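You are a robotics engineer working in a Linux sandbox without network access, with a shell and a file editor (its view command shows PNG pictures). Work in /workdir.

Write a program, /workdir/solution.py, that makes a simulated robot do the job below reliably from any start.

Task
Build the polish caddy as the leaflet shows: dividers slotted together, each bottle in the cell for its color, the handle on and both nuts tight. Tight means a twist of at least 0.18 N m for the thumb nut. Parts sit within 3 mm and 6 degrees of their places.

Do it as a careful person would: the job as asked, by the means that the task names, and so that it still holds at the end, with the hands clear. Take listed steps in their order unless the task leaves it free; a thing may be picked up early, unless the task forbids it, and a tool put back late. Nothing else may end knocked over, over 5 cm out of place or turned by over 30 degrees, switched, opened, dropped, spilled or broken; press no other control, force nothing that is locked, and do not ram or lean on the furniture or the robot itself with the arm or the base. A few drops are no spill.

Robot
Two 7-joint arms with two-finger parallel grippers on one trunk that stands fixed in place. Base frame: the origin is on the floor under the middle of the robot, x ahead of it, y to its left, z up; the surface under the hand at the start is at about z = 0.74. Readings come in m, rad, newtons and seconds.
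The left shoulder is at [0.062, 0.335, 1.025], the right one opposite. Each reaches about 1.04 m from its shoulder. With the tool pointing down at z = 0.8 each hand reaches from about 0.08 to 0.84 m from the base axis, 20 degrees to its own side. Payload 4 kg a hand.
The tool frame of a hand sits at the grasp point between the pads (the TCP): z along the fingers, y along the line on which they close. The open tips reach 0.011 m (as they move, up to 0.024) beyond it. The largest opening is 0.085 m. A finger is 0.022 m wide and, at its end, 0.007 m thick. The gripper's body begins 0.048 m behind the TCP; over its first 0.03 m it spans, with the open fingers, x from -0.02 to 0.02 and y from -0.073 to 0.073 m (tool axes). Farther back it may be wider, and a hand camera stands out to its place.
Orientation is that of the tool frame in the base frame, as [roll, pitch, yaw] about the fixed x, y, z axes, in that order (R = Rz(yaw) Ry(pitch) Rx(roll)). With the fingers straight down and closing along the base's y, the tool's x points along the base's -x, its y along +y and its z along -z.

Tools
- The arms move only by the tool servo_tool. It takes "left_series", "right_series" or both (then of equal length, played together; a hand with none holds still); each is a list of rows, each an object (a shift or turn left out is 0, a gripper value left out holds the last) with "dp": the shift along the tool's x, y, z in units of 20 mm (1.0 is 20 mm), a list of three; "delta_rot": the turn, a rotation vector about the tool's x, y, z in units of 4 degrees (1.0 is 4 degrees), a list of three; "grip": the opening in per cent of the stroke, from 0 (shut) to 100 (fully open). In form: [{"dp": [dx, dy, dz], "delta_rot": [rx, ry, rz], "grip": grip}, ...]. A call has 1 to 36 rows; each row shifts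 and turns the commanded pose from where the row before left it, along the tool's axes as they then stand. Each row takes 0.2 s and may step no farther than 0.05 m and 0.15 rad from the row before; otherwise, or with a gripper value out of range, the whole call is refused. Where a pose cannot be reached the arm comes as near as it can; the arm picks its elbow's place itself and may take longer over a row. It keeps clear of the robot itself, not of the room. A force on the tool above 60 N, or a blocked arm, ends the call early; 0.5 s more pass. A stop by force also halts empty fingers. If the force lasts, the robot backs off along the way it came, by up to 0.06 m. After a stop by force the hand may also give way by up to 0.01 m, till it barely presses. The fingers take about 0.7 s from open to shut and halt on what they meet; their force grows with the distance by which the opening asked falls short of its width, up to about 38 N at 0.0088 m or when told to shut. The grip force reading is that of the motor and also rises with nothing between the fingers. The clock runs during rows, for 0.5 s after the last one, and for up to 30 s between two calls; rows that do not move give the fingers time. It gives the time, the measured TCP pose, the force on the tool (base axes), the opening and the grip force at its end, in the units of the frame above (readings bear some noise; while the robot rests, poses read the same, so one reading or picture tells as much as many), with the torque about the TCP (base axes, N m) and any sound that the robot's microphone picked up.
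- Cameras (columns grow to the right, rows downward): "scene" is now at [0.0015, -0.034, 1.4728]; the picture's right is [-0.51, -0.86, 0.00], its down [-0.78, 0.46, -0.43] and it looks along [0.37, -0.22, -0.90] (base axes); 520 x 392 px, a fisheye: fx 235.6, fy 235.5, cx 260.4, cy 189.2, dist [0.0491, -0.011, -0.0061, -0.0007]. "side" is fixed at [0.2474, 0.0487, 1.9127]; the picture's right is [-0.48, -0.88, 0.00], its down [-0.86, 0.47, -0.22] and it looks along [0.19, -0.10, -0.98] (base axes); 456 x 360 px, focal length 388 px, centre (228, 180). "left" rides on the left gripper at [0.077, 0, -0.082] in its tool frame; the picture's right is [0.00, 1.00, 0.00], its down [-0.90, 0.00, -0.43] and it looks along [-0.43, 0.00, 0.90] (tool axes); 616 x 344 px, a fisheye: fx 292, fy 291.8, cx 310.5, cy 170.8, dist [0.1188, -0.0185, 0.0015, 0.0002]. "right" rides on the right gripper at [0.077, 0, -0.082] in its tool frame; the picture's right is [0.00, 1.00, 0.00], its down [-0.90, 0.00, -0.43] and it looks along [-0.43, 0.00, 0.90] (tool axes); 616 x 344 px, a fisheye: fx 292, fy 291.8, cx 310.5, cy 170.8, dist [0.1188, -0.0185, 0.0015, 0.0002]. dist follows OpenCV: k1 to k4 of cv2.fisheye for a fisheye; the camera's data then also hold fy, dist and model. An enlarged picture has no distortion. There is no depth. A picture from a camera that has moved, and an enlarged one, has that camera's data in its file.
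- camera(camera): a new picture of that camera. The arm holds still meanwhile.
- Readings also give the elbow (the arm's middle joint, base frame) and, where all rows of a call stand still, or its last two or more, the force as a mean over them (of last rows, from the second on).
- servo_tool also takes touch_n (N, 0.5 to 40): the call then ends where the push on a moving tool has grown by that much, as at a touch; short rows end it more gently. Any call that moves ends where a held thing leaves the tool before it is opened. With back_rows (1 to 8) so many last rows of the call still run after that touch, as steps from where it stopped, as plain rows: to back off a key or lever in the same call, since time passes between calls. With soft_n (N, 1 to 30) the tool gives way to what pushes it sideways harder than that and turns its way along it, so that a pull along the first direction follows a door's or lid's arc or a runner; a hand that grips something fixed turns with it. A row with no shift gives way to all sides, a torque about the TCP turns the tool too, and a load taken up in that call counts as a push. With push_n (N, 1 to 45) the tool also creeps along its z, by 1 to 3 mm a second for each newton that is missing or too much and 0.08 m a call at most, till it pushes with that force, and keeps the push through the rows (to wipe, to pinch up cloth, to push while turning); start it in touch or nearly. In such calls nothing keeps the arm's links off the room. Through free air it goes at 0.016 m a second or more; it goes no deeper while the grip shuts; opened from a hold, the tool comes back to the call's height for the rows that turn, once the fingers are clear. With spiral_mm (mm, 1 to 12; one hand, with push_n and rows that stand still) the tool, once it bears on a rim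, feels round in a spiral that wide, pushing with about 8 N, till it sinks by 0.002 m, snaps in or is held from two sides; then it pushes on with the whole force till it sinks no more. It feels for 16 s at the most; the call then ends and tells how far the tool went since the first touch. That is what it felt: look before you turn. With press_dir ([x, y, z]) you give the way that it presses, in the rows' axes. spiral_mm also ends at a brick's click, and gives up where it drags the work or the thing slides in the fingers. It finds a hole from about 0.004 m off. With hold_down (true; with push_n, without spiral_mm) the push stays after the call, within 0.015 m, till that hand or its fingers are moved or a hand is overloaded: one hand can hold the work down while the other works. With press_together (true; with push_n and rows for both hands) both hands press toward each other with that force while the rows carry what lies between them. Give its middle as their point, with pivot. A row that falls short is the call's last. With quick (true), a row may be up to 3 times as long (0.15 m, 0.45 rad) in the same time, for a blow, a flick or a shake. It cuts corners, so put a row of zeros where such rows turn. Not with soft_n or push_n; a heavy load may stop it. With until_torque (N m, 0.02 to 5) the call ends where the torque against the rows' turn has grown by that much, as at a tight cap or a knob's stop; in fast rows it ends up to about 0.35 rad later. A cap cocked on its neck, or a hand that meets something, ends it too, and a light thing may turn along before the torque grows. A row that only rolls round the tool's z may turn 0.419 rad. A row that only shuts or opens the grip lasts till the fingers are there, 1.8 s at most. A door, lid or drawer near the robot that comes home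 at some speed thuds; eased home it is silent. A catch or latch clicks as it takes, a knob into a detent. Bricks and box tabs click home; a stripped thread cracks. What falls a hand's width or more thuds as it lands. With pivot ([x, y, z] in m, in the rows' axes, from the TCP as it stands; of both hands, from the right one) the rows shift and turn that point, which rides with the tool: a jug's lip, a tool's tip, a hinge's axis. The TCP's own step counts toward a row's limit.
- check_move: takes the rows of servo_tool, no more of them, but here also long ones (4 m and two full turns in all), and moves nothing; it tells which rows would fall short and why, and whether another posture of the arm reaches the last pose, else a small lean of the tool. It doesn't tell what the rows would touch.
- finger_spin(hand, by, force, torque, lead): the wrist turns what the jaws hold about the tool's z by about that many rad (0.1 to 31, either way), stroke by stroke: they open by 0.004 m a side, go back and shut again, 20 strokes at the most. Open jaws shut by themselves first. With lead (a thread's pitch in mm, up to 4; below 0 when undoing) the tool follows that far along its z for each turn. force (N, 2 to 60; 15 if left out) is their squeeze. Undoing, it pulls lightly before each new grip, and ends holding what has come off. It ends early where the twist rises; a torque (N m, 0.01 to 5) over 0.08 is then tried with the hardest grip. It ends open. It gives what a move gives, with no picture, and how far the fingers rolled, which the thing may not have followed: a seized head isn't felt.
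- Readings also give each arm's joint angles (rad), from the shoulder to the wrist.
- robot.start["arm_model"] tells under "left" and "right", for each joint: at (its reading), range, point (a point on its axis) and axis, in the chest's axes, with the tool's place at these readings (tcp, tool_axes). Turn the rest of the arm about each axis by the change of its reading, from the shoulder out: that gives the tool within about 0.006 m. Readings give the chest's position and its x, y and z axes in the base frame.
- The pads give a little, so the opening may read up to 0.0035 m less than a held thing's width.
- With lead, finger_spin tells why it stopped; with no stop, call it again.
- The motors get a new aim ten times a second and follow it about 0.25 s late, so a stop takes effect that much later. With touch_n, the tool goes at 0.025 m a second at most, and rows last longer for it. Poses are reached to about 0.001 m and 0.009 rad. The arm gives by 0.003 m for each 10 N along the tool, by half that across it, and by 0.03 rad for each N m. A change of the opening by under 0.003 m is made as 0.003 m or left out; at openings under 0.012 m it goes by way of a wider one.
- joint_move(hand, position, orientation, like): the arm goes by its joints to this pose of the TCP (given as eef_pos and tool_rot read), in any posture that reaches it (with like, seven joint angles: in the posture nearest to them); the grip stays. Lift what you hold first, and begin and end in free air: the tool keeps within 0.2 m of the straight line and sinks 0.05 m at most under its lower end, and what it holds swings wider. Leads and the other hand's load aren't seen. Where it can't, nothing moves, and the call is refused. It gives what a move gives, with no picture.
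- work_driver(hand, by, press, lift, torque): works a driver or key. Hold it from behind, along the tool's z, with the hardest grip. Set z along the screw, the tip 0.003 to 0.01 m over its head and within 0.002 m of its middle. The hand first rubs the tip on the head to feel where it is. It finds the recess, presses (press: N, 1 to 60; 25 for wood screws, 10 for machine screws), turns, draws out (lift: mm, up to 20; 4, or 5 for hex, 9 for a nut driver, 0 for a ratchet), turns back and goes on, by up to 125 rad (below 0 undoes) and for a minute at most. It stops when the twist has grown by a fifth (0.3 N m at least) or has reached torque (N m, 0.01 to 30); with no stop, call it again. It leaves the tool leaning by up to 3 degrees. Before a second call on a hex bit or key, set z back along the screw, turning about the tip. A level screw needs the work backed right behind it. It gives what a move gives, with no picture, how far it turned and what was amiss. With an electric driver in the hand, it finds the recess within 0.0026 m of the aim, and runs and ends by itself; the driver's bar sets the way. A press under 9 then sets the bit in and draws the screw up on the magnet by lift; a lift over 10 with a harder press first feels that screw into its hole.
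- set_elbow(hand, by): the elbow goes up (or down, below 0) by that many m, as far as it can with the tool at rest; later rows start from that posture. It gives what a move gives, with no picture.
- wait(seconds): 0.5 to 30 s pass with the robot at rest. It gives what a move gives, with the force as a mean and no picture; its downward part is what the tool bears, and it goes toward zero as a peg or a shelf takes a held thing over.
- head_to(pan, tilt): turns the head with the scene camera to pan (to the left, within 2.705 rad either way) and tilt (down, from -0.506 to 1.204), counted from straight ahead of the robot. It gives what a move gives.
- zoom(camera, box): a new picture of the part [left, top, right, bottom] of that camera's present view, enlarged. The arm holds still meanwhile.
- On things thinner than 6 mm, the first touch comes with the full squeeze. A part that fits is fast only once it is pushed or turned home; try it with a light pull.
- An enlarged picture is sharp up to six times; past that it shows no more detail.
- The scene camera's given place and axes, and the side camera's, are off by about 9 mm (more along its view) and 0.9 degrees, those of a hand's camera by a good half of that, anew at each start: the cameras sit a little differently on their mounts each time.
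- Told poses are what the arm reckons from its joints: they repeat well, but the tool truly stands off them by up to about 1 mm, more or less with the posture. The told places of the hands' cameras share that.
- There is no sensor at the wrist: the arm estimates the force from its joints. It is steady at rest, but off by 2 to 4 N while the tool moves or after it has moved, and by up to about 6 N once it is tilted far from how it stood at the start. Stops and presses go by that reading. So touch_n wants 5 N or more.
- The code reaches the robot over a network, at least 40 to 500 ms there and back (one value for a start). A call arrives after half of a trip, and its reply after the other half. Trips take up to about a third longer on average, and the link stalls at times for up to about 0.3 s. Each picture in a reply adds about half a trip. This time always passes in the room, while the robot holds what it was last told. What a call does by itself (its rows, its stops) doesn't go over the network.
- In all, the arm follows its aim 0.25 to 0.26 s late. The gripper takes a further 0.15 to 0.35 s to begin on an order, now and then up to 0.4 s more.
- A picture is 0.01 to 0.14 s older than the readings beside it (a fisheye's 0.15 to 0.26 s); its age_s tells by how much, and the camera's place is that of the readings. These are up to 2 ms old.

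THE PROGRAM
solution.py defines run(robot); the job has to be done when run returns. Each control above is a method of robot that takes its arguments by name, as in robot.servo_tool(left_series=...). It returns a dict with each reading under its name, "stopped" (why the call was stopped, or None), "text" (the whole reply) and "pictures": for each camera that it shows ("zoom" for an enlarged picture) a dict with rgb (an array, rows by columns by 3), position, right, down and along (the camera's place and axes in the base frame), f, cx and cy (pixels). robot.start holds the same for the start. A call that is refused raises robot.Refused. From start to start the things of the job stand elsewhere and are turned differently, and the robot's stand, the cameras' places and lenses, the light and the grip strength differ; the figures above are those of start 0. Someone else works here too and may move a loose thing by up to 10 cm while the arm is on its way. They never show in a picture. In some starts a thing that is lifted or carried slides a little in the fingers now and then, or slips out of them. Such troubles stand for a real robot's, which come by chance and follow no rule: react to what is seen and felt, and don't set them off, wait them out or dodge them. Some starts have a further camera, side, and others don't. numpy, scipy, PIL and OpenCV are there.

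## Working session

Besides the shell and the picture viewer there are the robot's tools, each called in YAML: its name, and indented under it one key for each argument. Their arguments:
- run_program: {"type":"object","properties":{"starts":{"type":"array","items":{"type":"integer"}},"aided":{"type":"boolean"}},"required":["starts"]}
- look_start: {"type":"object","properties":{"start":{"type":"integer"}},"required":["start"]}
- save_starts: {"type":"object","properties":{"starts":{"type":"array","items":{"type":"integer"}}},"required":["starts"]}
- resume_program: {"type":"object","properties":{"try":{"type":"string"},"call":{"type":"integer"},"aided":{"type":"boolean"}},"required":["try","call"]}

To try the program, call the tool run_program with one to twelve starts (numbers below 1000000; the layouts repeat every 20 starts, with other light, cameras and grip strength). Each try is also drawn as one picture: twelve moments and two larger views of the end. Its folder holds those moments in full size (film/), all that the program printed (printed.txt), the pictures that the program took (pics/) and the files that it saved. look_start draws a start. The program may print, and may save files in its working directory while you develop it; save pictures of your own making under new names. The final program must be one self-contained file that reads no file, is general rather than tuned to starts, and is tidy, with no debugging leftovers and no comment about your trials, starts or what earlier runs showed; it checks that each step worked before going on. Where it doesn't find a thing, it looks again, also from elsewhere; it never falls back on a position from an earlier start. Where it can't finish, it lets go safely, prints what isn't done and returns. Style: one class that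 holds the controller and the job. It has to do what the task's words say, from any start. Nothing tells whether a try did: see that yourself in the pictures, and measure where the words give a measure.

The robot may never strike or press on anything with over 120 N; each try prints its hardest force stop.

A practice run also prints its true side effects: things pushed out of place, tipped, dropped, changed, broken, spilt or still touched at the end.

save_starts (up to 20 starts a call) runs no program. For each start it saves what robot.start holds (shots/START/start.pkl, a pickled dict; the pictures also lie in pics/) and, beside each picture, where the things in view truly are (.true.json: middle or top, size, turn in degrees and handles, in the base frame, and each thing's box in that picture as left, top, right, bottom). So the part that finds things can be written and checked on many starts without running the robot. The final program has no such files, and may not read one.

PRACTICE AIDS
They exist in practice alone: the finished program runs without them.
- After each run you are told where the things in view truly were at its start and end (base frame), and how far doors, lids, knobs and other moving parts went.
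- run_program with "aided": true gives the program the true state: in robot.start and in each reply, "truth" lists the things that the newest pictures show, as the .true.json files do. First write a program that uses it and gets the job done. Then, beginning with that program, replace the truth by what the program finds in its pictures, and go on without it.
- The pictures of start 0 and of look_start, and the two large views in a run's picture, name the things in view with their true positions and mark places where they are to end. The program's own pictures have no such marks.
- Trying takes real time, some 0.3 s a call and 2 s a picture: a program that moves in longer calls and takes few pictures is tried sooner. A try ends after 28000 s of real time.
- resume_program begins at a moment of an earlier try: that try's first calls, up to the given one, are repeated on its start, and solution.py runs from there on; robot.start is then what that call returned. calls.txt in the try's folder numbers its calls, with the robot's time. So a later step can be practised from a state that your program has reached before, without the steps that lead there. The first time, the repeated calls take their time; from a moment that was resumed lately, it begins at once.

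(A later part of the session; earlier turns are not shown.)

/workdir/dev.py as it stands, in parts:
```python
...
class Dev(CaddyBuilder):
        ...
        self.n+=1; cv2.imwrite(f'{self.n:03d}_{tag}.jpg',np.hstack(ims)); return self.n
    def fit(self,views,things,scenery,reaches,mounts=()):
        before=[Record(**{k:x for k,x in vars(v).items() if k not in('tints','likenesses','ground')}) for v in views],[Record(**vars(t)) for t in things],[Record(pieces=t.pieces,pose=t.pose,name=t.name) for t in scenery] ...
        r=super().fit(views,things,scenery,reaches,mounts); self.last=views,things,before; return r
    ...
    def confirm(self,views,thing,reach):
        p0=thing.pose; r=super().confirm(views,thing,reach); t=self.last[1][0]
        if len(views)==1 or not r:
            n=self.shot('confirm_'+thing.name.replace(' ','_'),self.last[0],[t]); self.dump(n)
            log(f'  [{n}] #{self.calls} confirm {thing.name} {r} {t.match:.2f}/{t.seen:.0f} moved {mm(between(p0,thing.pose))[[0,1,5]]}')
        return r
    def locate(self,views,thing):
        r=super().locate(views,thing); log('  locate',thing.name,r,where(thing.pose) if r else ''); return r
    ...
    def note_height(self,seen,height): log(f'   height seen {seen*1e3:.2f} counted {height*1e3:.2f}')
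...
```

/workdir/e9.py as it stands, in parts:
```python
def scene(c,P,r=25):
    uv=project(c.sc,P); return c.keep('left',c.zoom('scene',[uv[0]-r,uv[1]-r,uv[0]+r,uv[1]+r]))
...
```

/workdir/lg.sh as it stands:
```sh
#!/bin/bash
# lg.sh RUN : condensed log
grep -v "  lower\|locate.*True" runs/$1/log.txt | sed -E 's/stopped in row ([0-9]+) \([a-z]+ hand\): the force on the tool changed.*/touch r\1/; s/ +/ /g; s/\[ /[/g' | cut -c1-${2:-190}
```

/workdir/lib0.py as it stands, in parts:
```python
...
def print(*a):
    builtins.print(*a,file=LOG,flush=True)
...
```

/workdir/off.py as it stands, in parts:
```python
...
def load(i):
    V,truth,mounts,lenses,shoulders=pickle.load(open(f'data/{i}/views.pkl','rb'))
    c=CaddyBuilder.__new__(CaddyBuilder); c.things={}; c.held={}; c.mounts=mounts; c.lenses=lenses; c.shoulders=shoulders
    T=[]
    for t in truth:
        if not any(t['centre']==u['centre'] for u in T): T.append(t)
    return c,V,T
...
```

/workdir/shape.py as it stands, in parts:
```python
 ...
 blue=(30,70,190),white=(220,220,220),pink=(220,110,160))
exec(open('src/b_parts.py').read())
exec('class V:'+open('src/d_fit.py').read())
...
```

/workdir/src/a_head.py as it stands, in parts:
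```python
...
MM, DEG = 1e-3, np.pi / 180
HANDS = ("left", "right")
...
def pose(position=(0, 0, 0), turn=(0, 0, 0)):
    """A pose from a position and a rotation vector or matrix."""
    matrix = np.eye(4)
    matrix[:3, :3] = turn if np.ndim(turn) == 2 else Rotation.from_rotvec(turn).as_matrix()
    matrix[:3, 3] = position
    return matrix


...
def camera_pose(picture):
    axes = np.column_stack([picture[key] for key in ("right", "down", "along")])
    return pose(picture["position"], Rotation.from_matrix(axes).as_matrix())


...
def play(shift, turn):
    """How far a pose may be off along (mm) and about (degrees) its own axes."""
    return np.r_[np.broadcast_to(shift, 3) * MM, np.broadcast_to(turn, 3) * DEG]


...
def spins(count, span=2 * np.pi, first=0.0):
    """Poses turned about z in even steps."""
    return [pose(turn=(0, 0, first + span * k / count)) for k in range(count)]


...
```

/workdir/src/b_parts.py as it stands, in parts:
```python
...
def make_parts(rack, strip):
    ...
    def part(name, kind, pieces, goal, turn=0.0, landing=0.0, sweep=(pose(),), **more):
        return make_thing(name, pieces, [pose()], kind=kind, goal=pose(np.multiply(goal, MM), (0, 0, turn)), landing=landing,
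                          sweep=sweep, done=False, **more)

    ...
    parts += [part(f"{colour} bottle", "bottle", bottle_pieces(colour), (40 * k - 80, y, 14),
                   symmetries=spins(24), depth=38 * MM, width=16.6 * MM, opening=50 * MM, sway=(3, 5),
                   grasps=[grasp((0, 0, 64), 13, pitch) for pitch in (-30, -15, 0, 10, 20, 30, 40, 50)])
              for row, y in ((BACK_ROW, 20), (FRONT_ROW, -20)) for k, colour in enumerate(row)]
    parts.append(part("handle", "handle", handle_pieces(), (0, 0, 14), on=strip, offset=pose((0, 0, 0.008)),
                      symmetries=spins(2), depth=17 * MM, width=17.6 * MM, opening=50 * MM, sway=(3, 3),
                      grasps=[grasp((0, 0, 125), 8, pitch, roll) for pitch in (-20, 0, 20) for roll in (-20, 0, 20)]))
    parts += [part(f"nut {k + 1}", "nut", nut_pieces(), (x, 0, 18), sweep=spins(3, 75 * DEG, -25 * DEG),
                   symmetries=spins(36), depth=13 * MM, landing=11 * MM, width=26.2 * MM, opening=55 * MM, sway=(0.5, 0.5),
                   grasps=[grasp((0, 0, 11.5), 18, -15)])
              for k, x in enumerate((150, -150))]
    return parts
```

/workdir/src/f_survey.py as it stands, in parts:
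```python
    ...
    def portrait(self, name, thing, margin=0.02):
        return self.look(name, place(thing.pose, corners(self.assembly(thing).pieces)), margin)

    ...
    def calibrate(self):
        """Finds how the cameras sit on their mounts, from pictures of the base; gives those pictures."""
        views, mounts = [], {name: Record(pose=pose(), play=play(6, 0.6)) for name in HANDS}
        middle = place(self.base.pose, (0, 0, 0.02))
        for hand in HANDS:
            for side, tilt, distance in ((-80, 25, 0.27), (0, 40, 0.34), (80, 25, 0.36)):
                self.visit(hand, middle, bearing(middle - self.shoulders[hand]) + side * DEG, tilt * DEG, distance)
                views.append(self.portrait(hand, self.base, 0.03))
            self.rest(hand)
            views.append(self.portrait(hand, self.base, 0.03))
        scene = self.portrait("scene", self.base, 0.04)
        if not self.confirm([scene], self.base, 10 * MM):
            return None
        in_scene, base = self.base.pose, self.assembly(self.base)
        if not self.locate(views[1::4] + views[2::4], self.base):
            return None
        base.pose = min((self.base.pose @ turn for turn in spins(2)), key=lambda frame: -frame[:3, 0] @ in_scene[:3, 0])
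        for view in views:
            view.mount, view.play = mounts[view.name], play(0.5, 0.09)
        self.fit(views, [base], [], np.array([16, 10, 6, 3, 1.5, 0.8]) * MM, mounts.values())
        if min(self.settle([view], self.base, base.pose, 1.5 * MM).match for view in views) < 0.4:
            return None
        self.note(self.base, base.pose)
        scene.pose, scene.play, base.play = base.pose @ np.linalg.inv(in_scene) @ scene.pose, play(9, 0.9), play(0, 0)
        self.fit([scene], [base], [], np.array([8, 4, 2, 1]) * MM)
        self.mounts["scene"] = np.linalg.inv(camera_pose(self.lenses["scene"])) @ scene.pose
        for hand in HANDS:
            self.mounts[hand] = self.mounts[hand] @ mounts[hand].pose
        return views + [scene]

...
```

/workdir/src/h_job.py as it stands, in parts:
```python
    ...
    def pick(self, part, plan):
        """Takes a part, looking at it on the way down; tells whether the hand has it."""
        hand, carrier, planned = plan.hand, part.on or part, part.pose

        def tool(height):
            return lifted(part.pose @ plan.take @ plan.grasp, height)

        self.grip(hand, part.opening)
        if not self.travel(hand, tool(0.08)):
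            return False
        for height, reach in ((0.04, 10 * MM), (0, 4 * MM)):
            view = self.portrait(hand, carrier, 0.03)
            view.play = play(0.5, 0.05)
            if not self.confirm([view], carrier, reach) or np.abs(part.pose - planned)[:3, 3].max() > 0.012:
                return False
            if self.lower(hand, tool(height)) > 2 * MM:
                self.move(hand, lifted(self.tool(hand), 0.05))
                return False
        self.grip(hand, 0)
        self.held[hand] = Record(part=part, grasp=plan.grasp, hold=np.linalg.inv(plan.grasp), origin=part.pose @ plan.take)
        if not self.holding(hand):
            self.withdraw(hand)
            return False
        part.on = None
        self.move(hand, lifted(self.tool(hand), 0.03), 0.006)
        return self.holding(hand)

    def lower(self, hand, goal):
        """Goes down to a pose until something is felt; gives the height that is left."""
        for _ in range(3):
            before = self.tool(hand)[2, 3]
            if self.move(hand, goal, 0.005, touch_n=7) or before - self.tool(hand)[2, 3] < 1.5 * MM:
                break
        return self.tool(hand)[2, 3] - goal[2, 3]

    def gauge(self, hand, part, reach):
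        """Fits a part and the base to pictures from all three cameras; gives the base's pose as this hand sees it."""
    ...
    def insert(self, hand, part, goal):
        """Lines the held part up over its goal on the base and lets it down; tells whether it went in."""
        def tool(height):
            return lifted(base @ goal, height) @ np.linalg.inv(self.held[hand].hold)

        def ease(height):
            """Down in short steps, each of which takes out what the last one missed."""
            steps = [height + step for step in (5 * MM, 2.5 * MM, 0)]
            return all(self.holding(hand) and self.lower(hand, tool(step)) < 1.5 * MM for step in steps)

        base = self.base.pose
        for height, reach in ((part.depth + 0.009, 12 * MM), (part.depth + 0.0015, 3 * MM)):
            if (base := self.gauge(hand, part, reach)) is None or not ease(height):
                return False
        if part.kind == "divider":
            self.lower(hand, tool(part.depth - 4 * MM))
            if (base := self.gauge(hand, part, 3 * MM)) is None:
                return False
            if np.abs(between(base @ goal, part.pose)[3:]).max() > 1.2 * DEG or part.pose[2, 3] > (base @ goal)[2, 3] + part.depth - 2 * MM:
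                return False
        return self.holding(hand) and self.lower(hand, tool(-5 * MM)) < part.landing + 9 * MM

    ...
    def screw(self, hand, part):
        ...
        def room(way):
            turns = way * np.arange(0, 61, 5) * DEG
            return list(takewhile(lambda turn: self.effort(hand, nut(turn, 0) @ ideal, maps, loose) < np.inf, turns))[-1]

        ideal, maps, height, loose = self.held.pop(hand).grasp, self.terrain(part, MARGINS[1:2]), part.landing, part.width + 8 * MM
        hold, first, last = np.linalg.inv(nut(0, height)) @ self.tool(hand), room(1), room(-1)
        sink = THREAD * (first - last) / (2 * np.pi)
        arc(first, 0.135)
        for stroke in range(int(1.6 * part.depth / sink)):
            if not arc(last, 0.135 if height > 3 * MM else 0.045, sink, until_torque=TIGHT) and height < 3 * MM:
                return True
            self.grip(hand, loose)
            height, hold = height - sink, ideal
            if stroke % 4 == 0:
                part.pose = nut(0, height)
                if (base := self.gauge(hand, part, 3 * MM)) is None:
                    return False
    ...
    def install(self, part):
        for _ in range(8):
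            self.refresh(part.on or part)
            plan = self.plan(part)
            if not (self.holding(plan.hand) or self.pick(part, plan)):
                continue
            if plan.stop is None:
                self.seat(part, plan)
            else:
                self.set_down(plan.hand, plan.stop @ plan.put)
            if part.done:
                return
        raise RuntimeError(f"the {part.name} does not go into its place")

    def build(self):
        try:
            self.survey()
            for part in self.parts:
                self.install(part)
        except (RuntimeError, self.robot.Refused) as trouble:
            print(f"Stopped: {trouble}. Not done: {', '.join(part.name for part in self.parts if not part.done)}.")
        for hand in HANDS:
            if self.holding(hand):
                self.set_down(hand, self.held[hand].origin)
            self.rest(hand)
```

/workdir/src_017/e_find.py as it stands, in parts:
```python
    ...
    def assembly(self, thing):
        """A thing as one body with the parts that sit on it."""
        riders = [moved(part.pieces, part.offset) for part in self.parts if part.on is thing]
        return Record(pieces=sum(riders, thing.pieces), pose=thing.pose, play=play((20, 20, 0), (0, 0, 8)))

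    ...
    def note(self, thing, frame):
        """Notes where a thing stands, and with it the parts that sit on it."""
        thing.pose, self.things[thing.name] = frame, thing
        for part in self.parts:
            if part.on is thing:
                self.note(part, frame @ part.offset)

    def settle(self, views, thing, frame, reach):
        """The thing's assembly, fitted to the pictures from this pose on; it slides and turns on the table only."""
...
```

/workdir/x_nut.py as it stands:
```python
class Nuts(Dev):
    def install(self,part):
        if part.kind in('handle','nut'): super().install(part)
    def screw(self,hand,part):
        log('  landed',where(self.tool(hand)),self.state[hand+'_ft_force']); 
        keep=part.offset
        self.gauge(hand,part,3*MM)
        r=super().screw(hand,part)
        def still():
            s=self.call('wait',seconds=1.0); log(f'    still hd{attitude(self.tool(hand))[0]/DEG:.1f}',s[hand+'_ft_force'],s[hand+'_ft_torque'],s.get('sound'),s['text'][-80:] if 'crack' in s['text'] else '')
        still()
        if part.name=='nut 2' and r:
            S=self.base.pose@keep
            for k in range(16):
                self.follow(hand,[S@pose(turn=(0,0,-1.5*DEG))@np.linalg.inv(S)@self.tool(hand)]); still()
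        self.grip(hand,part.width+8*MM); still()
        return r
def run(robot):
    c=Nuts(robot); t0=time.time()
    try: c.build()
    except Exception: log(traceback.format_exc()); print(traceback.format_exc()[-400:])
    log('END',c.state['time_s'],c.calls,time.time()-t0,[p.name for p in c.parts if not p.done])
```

```bash
cd /workdir; for i in 1 3; do echo == $i; ./lg.sh 018_start$i 200 | sed -n '/PLAN.*nut 1/,$p' | head -48; done
```

```text
== 1
PLAN #94 t147 nut 1 at (392.0,103.3,-0.0,-14.4) right lean 15 effort 5.8 
 [9] #99 confirm nut 1 True 0.65/148 moved [1.02 0.1 -0.07]
 [10] #102 confirm nut 1 True 0.70/144 moved [0.21 -0.35 -0.24]
 #105 pick True 0.0264
 [11] #112 gauge ok base 0.84/730 [-1.41 -1.2 -0.33 0.13] body 0.65/81 [-0.52 0.05 -0.41 0. -0.02 -0. ] rel [0.59 0.03 53.45 -0.03 0.16 -0.06]
 [12] #119 gauge ok base 0.79/736 [-0.02 0.01 -0.33 -0.05] body 0.55/65 [-0.13 -0.07 0.05 0.01 -0.01 -0.01] rel [0.49 0.53 22.12 0.36 -0.07 -0.05]
 #123 t191 right z52.7 hd-58 w26.4 F[0.1, -0.9, 1.8] T[0.05, 0.03, 0.18] touch r4
 #124 t192 right z52.6 hd-57 w26.4 F[0.2, -0.7, 2.1] T[0.0, 0.03, 0.13] touch r3
 #124 insert True height 6.2
 landed (531.5,-157.7,52.6,-57.5) [0.2, -0.7, 2.1]
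 [13] #128 gauge ok base 0.80/865 [0.23 0.8 0.27 -0.02] body 0.38/48 [0.3 -0.08 -0.95 0. -0.02 -0. ] rel [0.29 -0.67 6.62 -0.25 0.3 0.02]
 #130 t199 right z52.5 hd-117 w26.7 F[-1.7, -3.4, 1.8] T[0.21, 0.09, 0.11] None 
 [14] #135 gauge FAIL base 0.81/874 [0.23 -0.1 0.33 -0.03] body 0.09/62 [0.3 -0.01 -0.21 0. 0.04 -0. ] rel [-0.09 0.24 10.23 0.05 0.05 0.03]
 screw False
 still hd-117.0 [0.4, -0.3, -0.1] [0.19, 0.08, 0.09] None 
 still hd-117.0 [0.3, -0.3, -0.1] [0.18, 0.04, 0.1] None 
 [15] #144 gauge ok base 0.85/897 [0.33 -0.31 -0.23 0.01] body 0.91/83 [0.42 -0.31 -4.63 0.37 0.45 0.01] rel [0.28 0.08 6.22 0.43 0.47 0. ]
 sits False
PLAN #153 t220 nut 1 at (530.1,-154.5,24.2,-57.5) right lean 15 effort 5.8 
 [17] #158 confirm base True 0.70/396 moved [-0.95 -1.47 0.34]
 [18] #161 confirm base True 0.67/365 moved [-0.46 0.15 -0.05]
 #164 pick True 0.0267
 [19] #169 gauge FAIL base 0.29/765 [2.24 -2.46 0.1 0.05] body 0.23/80 [0.48 -0.08 0.14 -0. -0. 0. ] rel [-2.79 1.82 53.13 -0.48 0.43 0.19]
 #169 insert False height 53.2
 [20] #174 gauge FAIL base 0.29/763 [2.37 -2.25 0.11 0.06] body 0.23/80 [0.42 -0.05 0.21 -0. -0.01 -0. ] rel [-2.88 1.76 53.2 -0.37 0.43 0.15]
 #174 insert False height 53.3
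 [21] #179 gauge FAIL base 0.30/770 [1.91 -2.14 0.23 0.13] body 0.25/90 [-0.4 -0.04 1.81 -0. -0. -0. ] rel [-2.25 1.39 52.55 -0.31 0.56 0.13]
 #179 insert False height 52.9
 #181 t254 right z357.4 hd-99 w0.0 F[-0.7, 2.0, 0.7] T[-0.29, -0.16, 0.1] stopped in row 15 (right hand): the held thing left the tool; the commanded pose is now the measured one 
 TRAVEL right False [-1.69 -13.44 19.52 0.31 0.57 -2.53] [-38. 21. 11. 79. -27. 98. -51.]
 [22] #187 confirm base False 0.00/1139 moved [0. 0. -0.]
 [23] #187 confirm pink bottle False 0.03/126 moved [-0. -0. 0.]
 [24] #187 confirm nut 1 False 0.00/56 moved [0. 0. 0.]
 [25] #187 confirm white bottle False 0.10/146 moved [0. 0. -0.]
 locate base False 
 locate base False 
 locate base False 
 locate base False 
 locate base False 
 locate base False 
END 306.9 208 264.85242199897766 ['long divider', 'short divider 1', 'short divider 2', 'short divider 3', 'short divider 4', 'pink bottle', 'purple bottle', 'blue bottle', 'white bottle', 'black bott
== 3
PLAN #94 t146 nut 1 at (389.9,-252.9,-0.0,16.2) right lean 15 effort 4.5 
 [9] #99 confirm nut 1 True 0.48/148 moved [0.3 1.16 0.79]
 [10] #102 confirm nut 1 True 0.54/144 moved [-0.38 -0.31 -0.53]
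 #105 pick True 0.0268
 [11] #112 gauge ok base 0.84/759 [0.53 -0.23 0.2 0.15] body 0.51/67 [0.59 -0.11 -1.99 -0. -0.01 -0. ] rel [0.86 0.06 53.95 0.21 0.08 0.03]
 [12] #119 gauge ok base 0.79/844 [-0.34 0.23 0.39 -0.01] body 0.56/62 [-0.62 0.01 -0.11 -0.01 -0.02 0. ] rel [-0.49 0.12 21.53 -0.05 -0.28 0.1 ]
 #123 t186 right z58.8 hd-68 w26.5 F[-0.8, -0.5, 0.5] T[-0.11, -0.05, 0.02] touch r2
 #123 insert True height 13.9
 landed (545.0,-279.3,58.8,-68.4) [-0.8, -0.5, 0.5]
 [13] #127 gauge ok base 0.78/910 [-0.19 -0.26 0.53 -0.02] body 0.59/55 [-0.93 0.03 -0.58 0. -0.03 -0. ] rel [-0.8 0.76 14.28 -0.11 -0.23 0.13]
 #129 t193 right z59.2 hd-128 w26.5 F[0.1, 0.9, -0.4] T[-0.14, 0.27, 0.02] None 
 [14] #134 gauge FAIL base 0.83/943 [0.93 0.09 0.49 -0. ] body 0.18/65 [0.38 0.17 -0.76 -0.1 0.15 -0.01] rel [-0.87 0.24 10.05 0. 0.07 0. ]
 screw False
 still hd-128.4 [0.2, 0.9, 0.0] [-0.14, 0.24, 0.01] None 
 still hd-128.4 [0.2, 0.9, 0.0] [-0.13, 0.25, 0.01] None 
 [15] #143 gauge ok base 0.89/847 [0.78 0.05 -0.17 0. ] body 0.87/100 [0.77 -0.15 -4.39 -0.04 0.46 -0.01] rel [0.04 0.06 6.36 -0.04 0.51 -0.01]
 sits False
PLAN #152 t214 nut 1 at (543.3,-276.1,24.4,-68.6) right lean 15 effort 4.5 
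 [17] #157 confirm base True 0.69/398 moved [-0.03 -0.8 0.25]
 [18] #160 confirm base True 0.68/344 moved [-0.81 -0.69 0.14]
 #163 pick True 0.0268
 [19] #168 gauge ok base 0.82/761 [0.83 0.97 -0.25 -0.14] body 0.74/80 [1.97 -0.31 -0.6 0.02 -0.02 -0. ] rel [0.09 0.39 52.47 0.29 0.62 0.42]
 [20] #175 gauge ok base 0.79/844 [0.31 0.1 0.36 -0.06] body 0.63/62 [-0.07 -0.13 -0.21 0.01 -0.03 -0.01] rel [-0.4 0.29 21.1 0.34 0.19 0.05]
 #179 t245 right z53.6 hd-68 w26.8 F[-0.4, 1.4, 0.6] T[-0.4, -0.05, -0.12] touch r4
 #180 t246 right z53.5 hd-68 w26.8 F[-0.5, 0.8, 0.4] T[-0.29, -0.1, -0.13] touch r3
 #180 insert True height 6.9
 landed (544.3,-278.9,53.5,-68.5) [-0.5, 0.8, 0.4]
 [21] #184 gauge ok base 0.79/841 [-0.28 0.45 0.29 0.13] body 0.48/47 [-0.05 -0.06 0.42 0.01 -0.01 -0.01] rel [0.17 -0.35 6.07 -0.05 -0.21 -0.13]
 #186 t254 right z53.5 hd-129 w26.8 F[-1.2, -0.9, 3.5] T[0.06, 0.12, 0.01] None 
 [22] #191 gauge FAIL base 0.83/883 [0.53 -0.35 0.35 0.07] body 0.15/63 [0.12 0.11 -1.01 -0.05 0.01 -0.01] rel [-0.42 0.33 10.24 0.02 0.05 -0.07]
 screw False
 still hd-128.6 [-0.1, 0.9, 0.5] [0.04, 0.07, -0.02] None 
 still hd-128.6 [-0.1, 0.8, 0.5] [0.04, 0.08, 0.0] None 
 [23] #200 gauge ok base 0.87/850 [0.63 -0.17 0.04 -0.03] body 0.90/90 [0.76 -0.23 -4.51 0.07 0.44 -0.02] rel [0.28 0.21 6.03 0.1 0.49 0.01]
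 sits False
PLAN #209 t272 nut 1 at (543.9,-275.7,24.0,-68.5) right lean 15 effort 4.5 
 [25] #214 confirm base True 0.66/403 moved [0.82 -0.95 0.33]
 [26] #217 confirm base True 0.67/337 moved [-0.81 -0.63 0.23]
 #220 pick True 0.0265
 [27] #225 gauge FAIL base 0.22/760 [-0.67 -1.64 0.05 0.51] body 0.26/81 [-0.11 -0.06 1.06 0. -0. 0. ] rel [-1.28 0.55 53.1 0.23 0.58 -0.58]
 #225 insert False height 53.2
 [28] #230 gauge FAIL base 0.23/757 [-0.56 -1.69 -0. 0.54] body 0.24/79 [-0.1 0.01 1.12 -0. -0.01 0. ] rel [-1.4 0.68 53.26 0.23 0.69 -0.67]
 #230 insert False height 53.3
 [29] #235 gauge FAIL base 0.23/760 [-0.6 -1.67 0.05 0.56] body 0.26/80 [-0.29 -0.02 1.39 0. -0.01 -0. ] rel [-1.26 0.62 53.3 0.23 0.69 -0.69]
 #235 insert False height 53.4
 #237 t305 right z257.9 hd-84 w0.0 F[1.1, -0.5, -0.6] T[0.21, 0.26, 0.1] stopped in row 8 (right hand): the held thing left the tool; the commanded pose is now the measured one 
 TRAVEL right False [-18.69 -71.27 139.45 -4.82 6.61 -16.93] [-28. 27. 2. 85. -21. 80. -48.]
 [30] #243 confirm base False 0.04/1198 moved [0. 0. -0.]
```

```bash
cd /workdir; ./lg.sh 018_start4 200 | head -50
```

```text
 rest left [-1. 15. -32. 86. 8. 82. 149.] [-29. 20. 26. 79. -32. 106. -48.]
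 rest right [-10. 17. -46. 84. 12. 84. 145.] [-36. 20. 17. 77. -28. 103. -51.]
 rest right [29. 48. -26. 45. 18. 90. 65.] [-37. 21. 15. 77. -28. 103. -51.]
 [1] #38 confirm base True 0.91/383 moved [0.58 -12.96 -0.41]
calibrate True (583.7,-18.6,0.0,94.2) [-2.3 -1.43 -1.81 0.38 -0.22 0.32] [-6.01 -1.01 -0.81 0.24 -0.03 0.34] [-3.11 0.94 -11.74 0.1 0.32 0.46]
 lettering right -86 0.009
 lettering scene -86 0.007
SURVEY 78.4 (583.7,-18.6,0.0,94.2) (551.4,290.8,-0.0,-81.6)
PLAN #50 t78 handle at (695.2,-4.1,8.0,93.7) right lean 20 effort 4.5 
 TRAVEL right True [1.17 -3.34 1.36 0.03 -0.23 -0.22] [26. 48. -14. 54. 23. 63. 53.]
 [3] #54 confirm handle's stand True 0.87/347 moved [-0.91 0.22 -0.01]
 [4] #57 confirm handle's stand True 0.83/438 moved [0.37 -0.15 -0.07]
 #60 pick True 0.0175
 [5] #67 gauge ok base 0.91/898 [0.31 -0.64 -0.51 0.3 ] body 0.88/769 [1.38 0.02 -0.57 0.01 -0.2 -0.1 ] rel [0.95 2.06 57.33 0.4 -0.07 -0.52]
 [6] #74 gauge ok base 0.68/836 [-0.1 -0.05 -0.47 0.01] body 0.56/776 [-1.08 -0.11 0.7 0.03 0.34 0.13] rel [-0.66 -0.31 25.02 -0.05 -0.3 -0.02]
 #78 t140 right z146.4 hd95 w17.5 F[2.1, 0.9, 1.2] T[-0.25, 0.35, 0.04] touch r5
 #79 t141 right z146.4 hd95 w17.5 F[3.2, 2.2, 1.9] T[-0.47, 0.47, -0.07] touch r2
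 #79 insert True height -0.2
 [7] #85 gauge ok base 0.70/938 [0.05 -0.13 -0.64 -0.05] body 0.58/753 [0.04 0.32 -0.94 0.16 -0.07 0.23] rel [-0.02 0.45 -0.3 0.15 -0.1 0.28]
 sits True
PLAN #93 t156 nut 1 at (409.7,65.9,-0.0,3.1) left lean 15 effort 5.9 
 [9] #98 confirm nut 1 False 0.04/148 moved [0. 0. -0.]
 #98 pick False 0.0553
 [10] #107 confirm base False 0.44/1311 moved [0. -0. 0.]
PLAN #107 t181 nut 1 at (409.8,66.3,-0.0,3.3) left lean 15 effort 5.9 
 [12] #112 confirm nut 1 False 0.05/148 moved [0. 0. 0.]
 #112 pick False 0.0553
PLAN #121 t207 nut 1 at (410.1,66.1,-0.0,3.5) left lean 15 effort 5.9 
 [14] #126 confirm nut 1 False 0.04/149 moved [0. 0. 0.]
 #126 pick False 0.0553
PLAN #135 t232 nut 1 at (409.5,66.0,-0.0,3.8) left lean 15 effort 5.9 
 [16] #140 confirm nut 1 False 0.04/149 moved [0. 0. 0.]
 #140 pick False 0.0553
PLAN #149 t256 nut 1 at (409.6,65.8,-0.0,4.1) left lean 15 effort 5.9 
 [18] #154 confirm nut 1 False 0.04/148 moved [0. 0. -0.]
 #154 pick False 0.0553
PLAN #163 t281 nut 1 at (409.5,65.9,-0.0,4.3) left lean 15 effort 5.8 
 [20] #168 confirm nut 1 False 0.03/148 moved [0. -0. 0.]
 #168 pick False 0.0553
PLAN #177 t306 nut 1 at (410.0,66.6,-0.0,4.6) left lean 15 effort 5.8 
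 [22] #182 confirm nut 1 False 0.05/149 moved [0. 0. -0.]
 #182 pick False 0.0553
PLAN #191 t330 nut 1 at (409.3,66.4,-0.0,4.9) left lean 15 effort 5.9 
 [24] #196 confirm nut 1 False 0.05/148 moved [0. 0. -0.]
 #196 pick False 0.0553
END 353.4 199 267.3292119503021 ['long divider', 'short divider 1', 'short divider 2', 'short divider 3', 'short divider 4', 'pink bottle', 'purple bottle', 'blue bottle', 'white bottle', 'black bottl
```

View /workdir/runs/018_start4/009_confirm_nut_1.jpg

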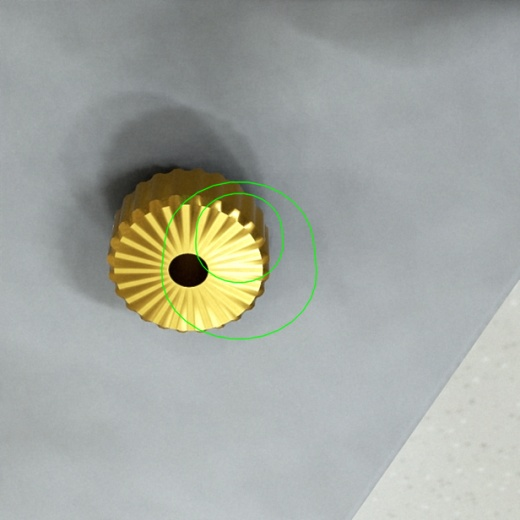

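```bash
cd /workdir; ls runs/018_start4/*.jpg | head -12; grep locate runs/018_start4/log.txt; python3 - <<'EOF'
import cv2,numpy as np
a=cv2.imread('runs/018_start4/008_over.jpg'); b=cv2.imread('runs/018_start4/007_gauge_handle.jpg')
cv2.imwrite('v/t.jpg',np.vstack([a[:,:1560],b]))
EOF
```

```text
runs/018_start4/001_confirm_base.jpg
runs/018_start4/002_over.jpg
runs/018_start4/003_confirm_handle's_stand.jpg
runs/018_start4/004_confirm_handle's_stand.jpg
runs/018_start4/005_gauge_handle.jpg
runs/018_start4/006_gauge_handle.jpg
runs/018_start4/007_gauge_handle.jpg
runs/018_start4/008_over.jpg
runs/018_start4/009_confirm_nut_1.jpg
runs/018_start4/010_confirm_base.jpg
runs/018_start4/011_over.jpg
runs/018_start4/012_confirm_nut_1.jpg
  locate leaflet True (809.3,288.4,0.0,-95.6)
  locate base True (570.8,-17.9,-0.0,95.4)
  locate base True (585.8,-21.5,0.0,94.6)
  locate leaflet True (828.4,293.7,-0.0,-96.3)
  locate handle's stand True (691.7,-4.3,0.0,93.8)
  locate rack True (550.0,290.3,-0.0,-81.6)
  locate pink bottle True (633.2,-398.8,-0.0,13.9)
  locate purple bottle True (455.3,-89.5,-0.0,-25.8)
  locate blue bottle True (487.5,-330.8,-0.0,-12.2)
  locate black bottle True (388.7,-11.3,-0.0,11.0)
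  locate red bottle True (571.4,-539.2,-0.0,-11.4)
  locate orange bottle True (690.8,-227.7,-0.0,14.7)
  locate yellow bottle True (479.5,-417.4,-0.0,-10.2)
  locate green bottle True (460.8,-29.8,-0.0,-0.4)
  locate teal bottle True (412.3,-369.9,-0.0,15.6)
  locate nut 1 True (490.0,50.1,-0.0,0.1)
  locate nut 2 True (409.7,65.9,-0.0,2.5)
  locate white bottle True (482.2,-262.5,-0.0,-12.6)
  locate base True (580.0,-18.3,0.0,94.2)
```

View /workdir/v/t.jpg

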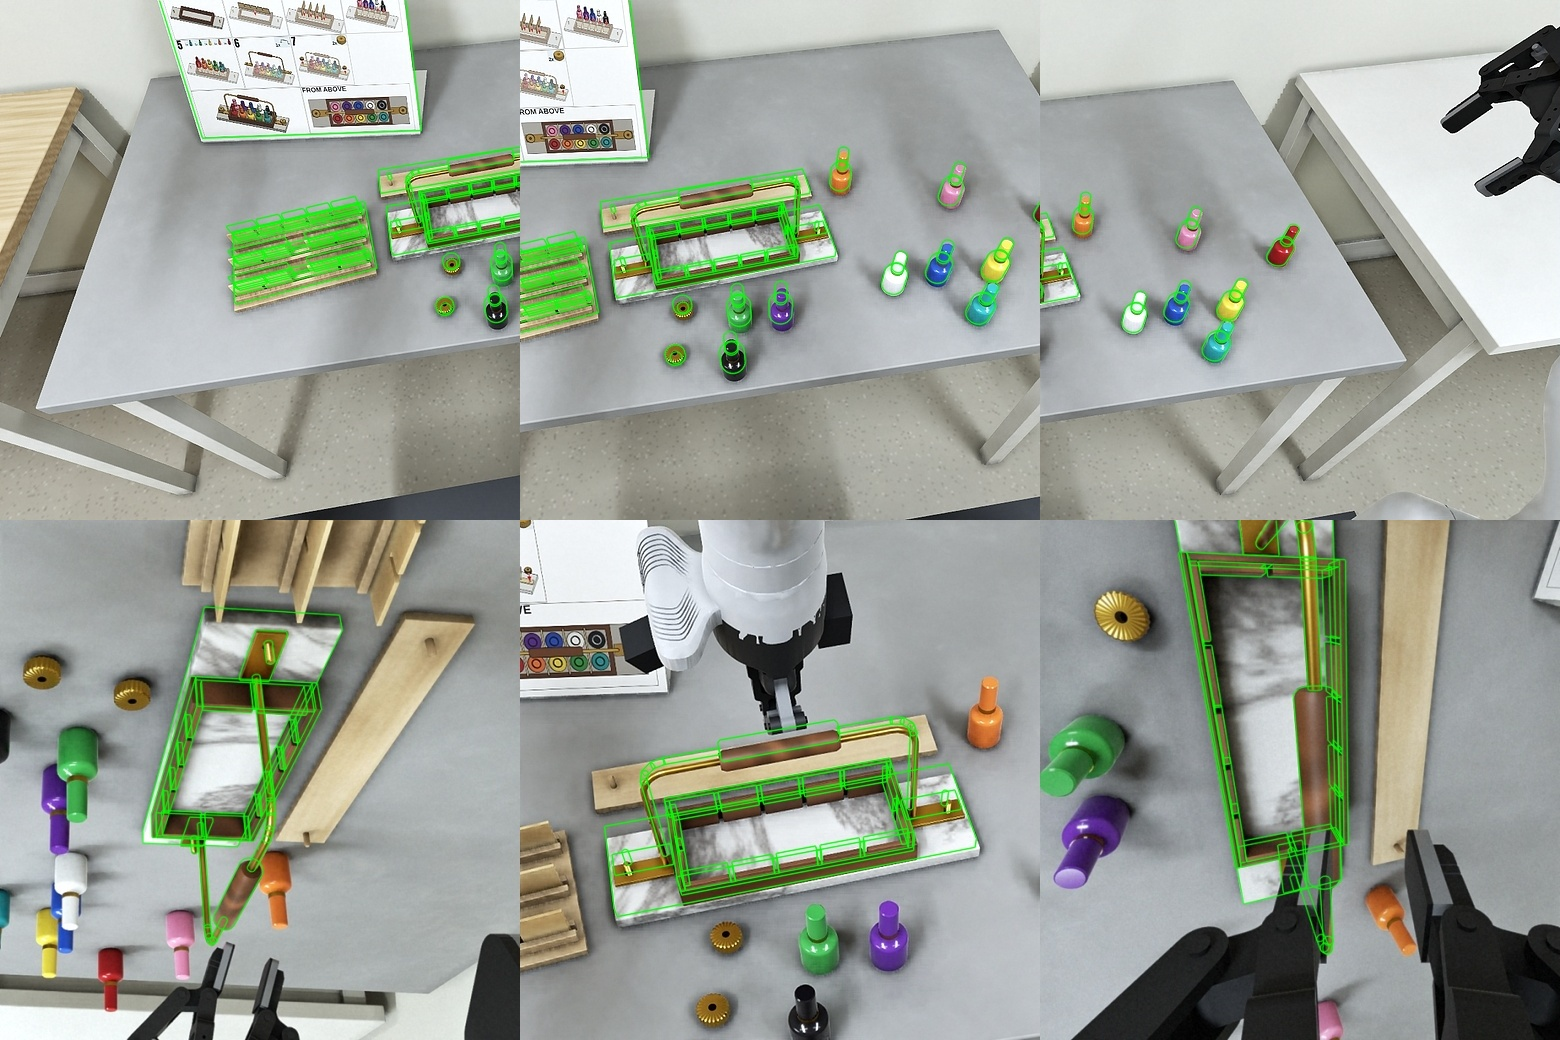

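```bash
cd /workdir; ls runs/018_start4/pics | head -50 | tr '\n' ' '; python3 - <<'EOF'
import json,glob
for f in sorted(glob.glob('/workdir/runs/018_start4/pics/*.json')):
    if 'true' in f: continue
    j=json.load(open(f))
    if j.get('position',[0,0,0])[2]>1.4: print(f[-16:],j['position'],j['along'],round(j['f'],1),j.get('age_s'))
EOF
```

```text
000_left.json 000_left.png 000_right.json 000_right.png 000_scene.json 000_scene.png 000_side.json 000_side.png 009_scene.json 009_scene.png 010_zoom.json 010_zoom.png 011_zoom.json 011_zoom.png 012_zoom.json 012_zoom.png 013_zoom.json 013_zoom.png 014_zoom.json 014_zoom.png 019_zoom.json 019_zoom.png 023_zoom.json 023_zoom.png 027_zoom.json 027_zoom.png 031_zoom.json 031_zoom.png 035_zoom.json 035_zoom.png 039_zoom.json 039_zoom.png 043_zoom.json 043_zoom.png 047_zoom.json 047_zoom.png 048_zoom.json 048_zoom.png 049_zoom.json 049_zoom.png 051_zoom.json 051_zoom.png 052_zoom.json 052_zoom.png 053_zoom.json 053_zoom.png 054_zoom.json 054_zoom.png 055_zoom.json 055_zoom.png s/000_scene.json [0.0342, -0.0155, 1.5017] [0.7116, -0.1218, -0.6919] 235.6 0.181
cs/000_side.json [0.8507, -0.2099, 1.9099] [-0.2514, 0.1941, -0.9482] 355.6 0.046
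s/009_scene.json [0.0196, -0.0114, 1.4816] [0.5328, -0.0804, -0.8424] 235.6 0.18
cs/010_zoom.json [0.0196, -0.0114, 1.4816] [0.5328, -0.0804, -0.8424] 529.2 0.165
cs/011_zoom.json [0.0196, -0.0114, 1.4816] [0.5328, -0.0804, -0.8424] 591.0 0.159
cs/012_zoom.json [0.0196, -0.0114, 1.4816] [0.5328, -0.0804, -0.8424] 560.6 0.181
cs/048_zoom.json [0.0196, -0.0114, 1.4816] [0.5328, -0.0804, -0.8424] 1070.5 0.169
cs/049_zoom.json [0.0196, -0.0114, 1.4816] [0.5328, -0.0804, -0.8424] 535.9 0.174
cs/051_zoom.json [0.0196, -0.0114, 1.4816] [0.5328, -0.0804, -0.8424] 602.4 0.159
cs/052_zoom.json [0.0196, -0.0114, 1.4816] [0.5328, -0.0804, -0.8424] 573.6 0.187
cs/055_zoom.json [0.0196, -0.0114, 1.4816] [0.5328, -0.0804, -0.8424] 1397.6 0.179
cs/058_zoom.json [0.0196, -0.0114, 1.4816] [0.5328, -0.0804, -0.8424] 535.9 0.18
cs/059_zoom.json [0.0196, -0.0114, 1.4816] [0.5328, -0.0804, -0.8424] 602.4 0.174
cs/060_zoom.json [0.0196, -0.0114, 1.4816] [0.5328, -0.0804, -0.8424] 573.6 0.158
cs/082_zoom.json [0.0197, -0.0114, 1.4816] [0.5328, -0.0804, -0.8424] 928.1 0.176
cs/090_zoom.json [0.0197, -0.0114, 1.4816] [0.5328, -0.0804, -0.8424] 958.4 0.157
cs/102_zoom.json [0.0196, -0.0114, 1.4816] [0.5328, -0.0804, -0.8424] 988.7 0.179
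cs/108_zoom.json [0.0196, -0.0114, 1.4816] [0.5328, -0.0804, -0.8424] 535.9 0.159
cs/109_zoom.json [0.0196, -0.0114, 1.4816] [0.5328, -0.0804, -0.8424] 602.4 0.167
cs/110_zoom.json [0.0196, -0.0114, 1.4816] [0.5328, -0.0804, -0.8424] 573.6 0.185
cs/125_zoom.json [0.0196, -0.0114, 1.4816] [0.5328, -0.0804, -0.8424] 535.9 0.182
cs/126_zoom.json [0.0196, -0.0114, 1.4816] [0.5328, -0.0804, -0.8424] 602.4 0.164
cs/127_zoom.json [0.0196, -0.0114, 1.4816] [0.5328, -0.0804, -0.8424] 573.6 0.181
cs/141_zoom.json [0.0196, -0.0114, 1.4816] [0.5328, -0.0804, -0.8424] 535.9 0.156
cs/142_zoom.json [0.0196, -0.0114, 1.4816] [0.5328, -0.0804, -0.8424] 602.4 0.177
cs/143_zoom.json [0.0196, -0.0114, 1.4816] [0.5328, -0.0804, -0.8424] 573.6 0.169
cs/157_zoom.json [0.0196, -0.0114, 1.4816] [0.5328, -0.0804, -0.8424] 535.9 0.166
cs/158_zoom.json [0.0196, -0.0114, 1.4816] [0.5328, -0.0804, -0.8424] 602.4 0.167
cs/159_zoom.json [0.0196, -0.0114, 1.4816] [0.5328, -0.0804, -0.8424] 573.6 0.172
cs/172_zoom.json [0.0196, -0.0114, 1.4816] [0.5328, -0.0804, -0.8424] 535.9 0.181
cs/173_zoom.json [0.0196, -0.0114, 1.4816] [0.5328, -0.0804, -0.8424] 602.4 0.165
cs/174_zoom.json [0.0196, -0.0114, 1.4816] [0.5328, -0.0804, -0.8424] 573.6 0.183
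cs/188_zoom.json [0.0196, -0.0114, 1.4816] [0.5328, -0.0804, -0.8424] 535.9 0.156
cs/189_zoom.json [0.0196, -0.0114, 1.4816] [0.5328, -0.0804, -0.8424] 602.4 0.161
cs/190_zoom.json [0.0196, -0.0114, 1.4816] [0.5328, -0.0804, -0.8424] 573.6 0.168
cs/203_zoom.json [0.0196, -0.0114, 1.4816] [0.5328, -0.0804, -0.8424] 535.9 0.167
cs/204_zoom.json [0.0196, -0.0114, 1.4816] [0.5328, -0.0804, -0.8424] 602.4 0.184
cs/205_zoom.json [0.0196, -0.0114, 1.4816] [0.5328, -0.0804, -0.8424] 573.6 0.179
cs/219_zoom.json [0.0196, -0.0114, 1.4816] [0.5328, -0.0804, -0.8424] 535.9 0.166
cs/220_zoom.json [0.0196, -0.0114, 1.4816] [0.5328, -0.0804, -0.8424] 602.4 0.174
cs/221_zoom.json [0.0196, -0.0114, 1.4816] [0.5328, -0.0804, -0.8424] 573.6 0.168
```

```bash
cd /workdir; python3 - <<'EOF'
import cv2,numpy as np
a=cv2.imread('runs/018_start4/002_over.jpg'); b=cv2.imread('runs/018_start4/001_confirm_base.jpg')
cv2.imwrite('v/t.jpg',np.vstack([np.hstack([b,a[:,520:1040]]),a[:,1560:]]))
EOF
```

```text
(no output)
```

View /workdir/v/t.jpg

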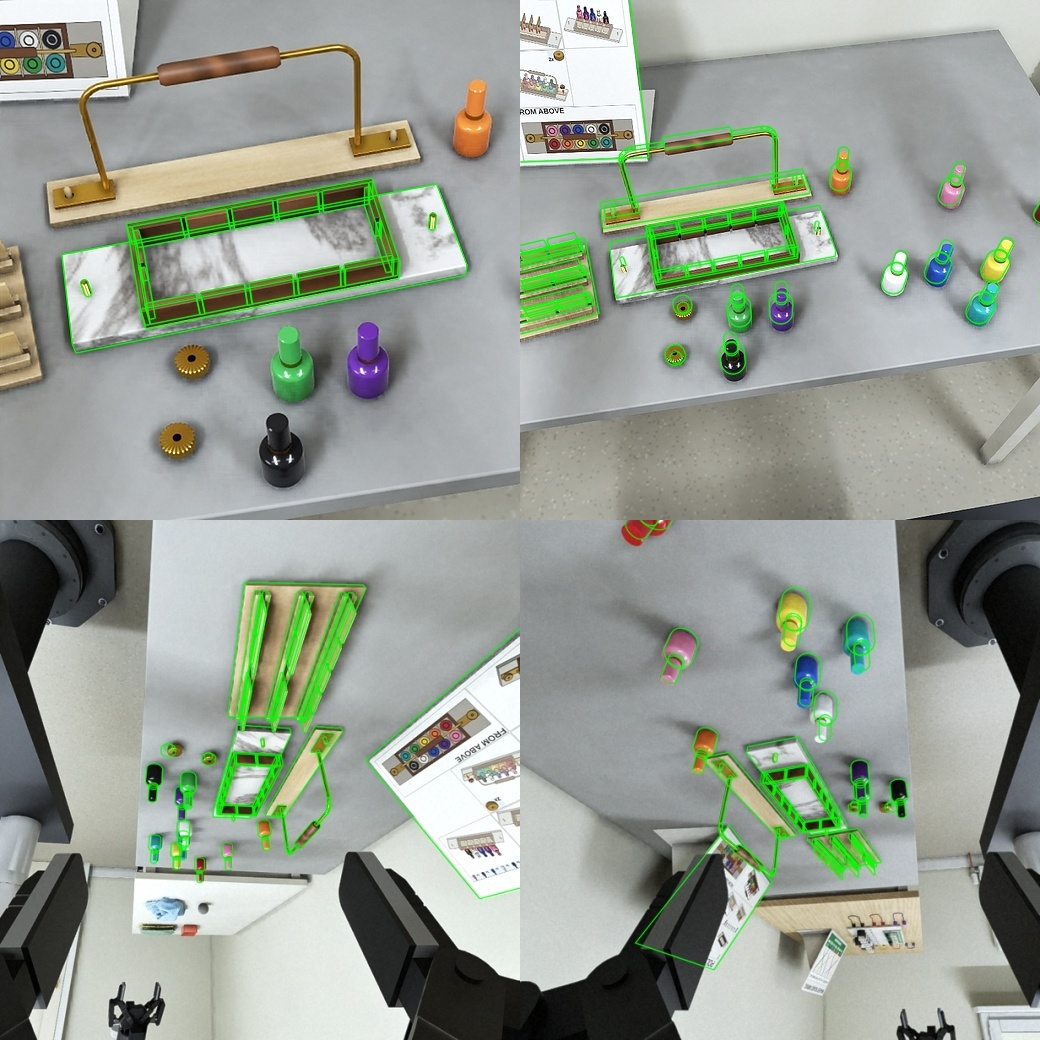

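```bash
cd /workdir; python3 - <<'EOF'
p='src/f_survey.py'; s=open(p).read()
a=s.index('        scene = self.portrait("scene", self.base, 0.04)'); b=s.index('        for hand in HANDS:\n            self.mounts[hand] =')
s=s[:a]+'''        scene, in_scene, base = self.portrait("scene", self.base, 0.04), self.assembly(self.base), self.assembly(self.base)
        scene.play = play(9, 0.9)
        self.fit([scene], [in_scene], [], np.geomspace(14 * MM, MM, 7))
        if in_scene.match < 0.6 or not self.locate(views[1::4] + views[2::4], self.base):
            return None
        base.pose = max((self.base.pose @ turn for turn in spins(2)), key=lambda frame: frame[:3, 0] @ in_scene.pose[:3, 0])
        for view in views:
            view.mount, view.play = mounts[view.name], play(0.5, 0.09)
        self.fit(views, [base], [], np.array([16, 10, 6, 3, 1.5, 0.8]) * MM, mounts.values())
        if min(self.settle([view], self.base, base.pose, 1.5 * MM).match for view in views) < 0.4:
            return None
        self.note(self.base, base.pose)
        scene.pose = base.pose @ np.linalg.inv(in_scene.pose) @ scene.pose
        self.mounts["scene"] = np.linalg.inv(camera_pose(self.lenses["scene"])) @ scene.pose
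'''+s[b:]
open(p,'w').write(s)

p='src/b_parts.py'; s=open(p).read()
s=s.replace('landing=11 * MM','landing=6.5 * MM')
open(p,'w').write(s)

p='src/h_job.py'; s=open(p).read()
s=s.replace('self.lower(hand, tool(-5 * MM)) < part.landing + 9 * MM','self.lower(hand, tool(part.landing - 5 * MM)) < 9 * MM')
s=s.replace('''            if not self.confirm([view], carrier, reach) or np.abs(part.pose - planned)[:3, 3].max() > 0.012:
                return False''','''            found = self.confirm([view], carrier, reach) or self.locate([view], carrier)
            if not found or np.abs(part.pose - planned)[:3, 3].max() > 0.012:
                return False''')
s=s.replace('''                if (base := self.gauge(hand, part, 3 * MM)) is None:
                    return False
                self.note_height((part.pose - base @ part.offset)[2, 3], height)
''','''                if (base := self.gauge(hand, part, 4 * MM)) is not None:
                    self.note_height((part.pose - base @ part.offset)[2, 3], height)
''')
s=s.replace('int(1.6 * part.depth / sink)','int(1.6 * part.landing / sink)')
s=s.replace('''            if part.done:
                return
''','''            if part.done:
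                return
            if part.kind == "nut" and part.on:
                break
''')
s=s.replace('''            part.on = None
            return False
        part.offset''','''            part.on = part.on if part.kind == "nut" else None
            return False
        part.offset''')
open(p,'w').write(s)
EOF
sed -i 's/^    def fit(self,views,things,scenery,reaches,mounts=()):/    def fit(self,views,things,scenery,reaches,mounts=()):/' dev.py
./mk.sh x_nut.py
```

```text
1275 solution.py
```

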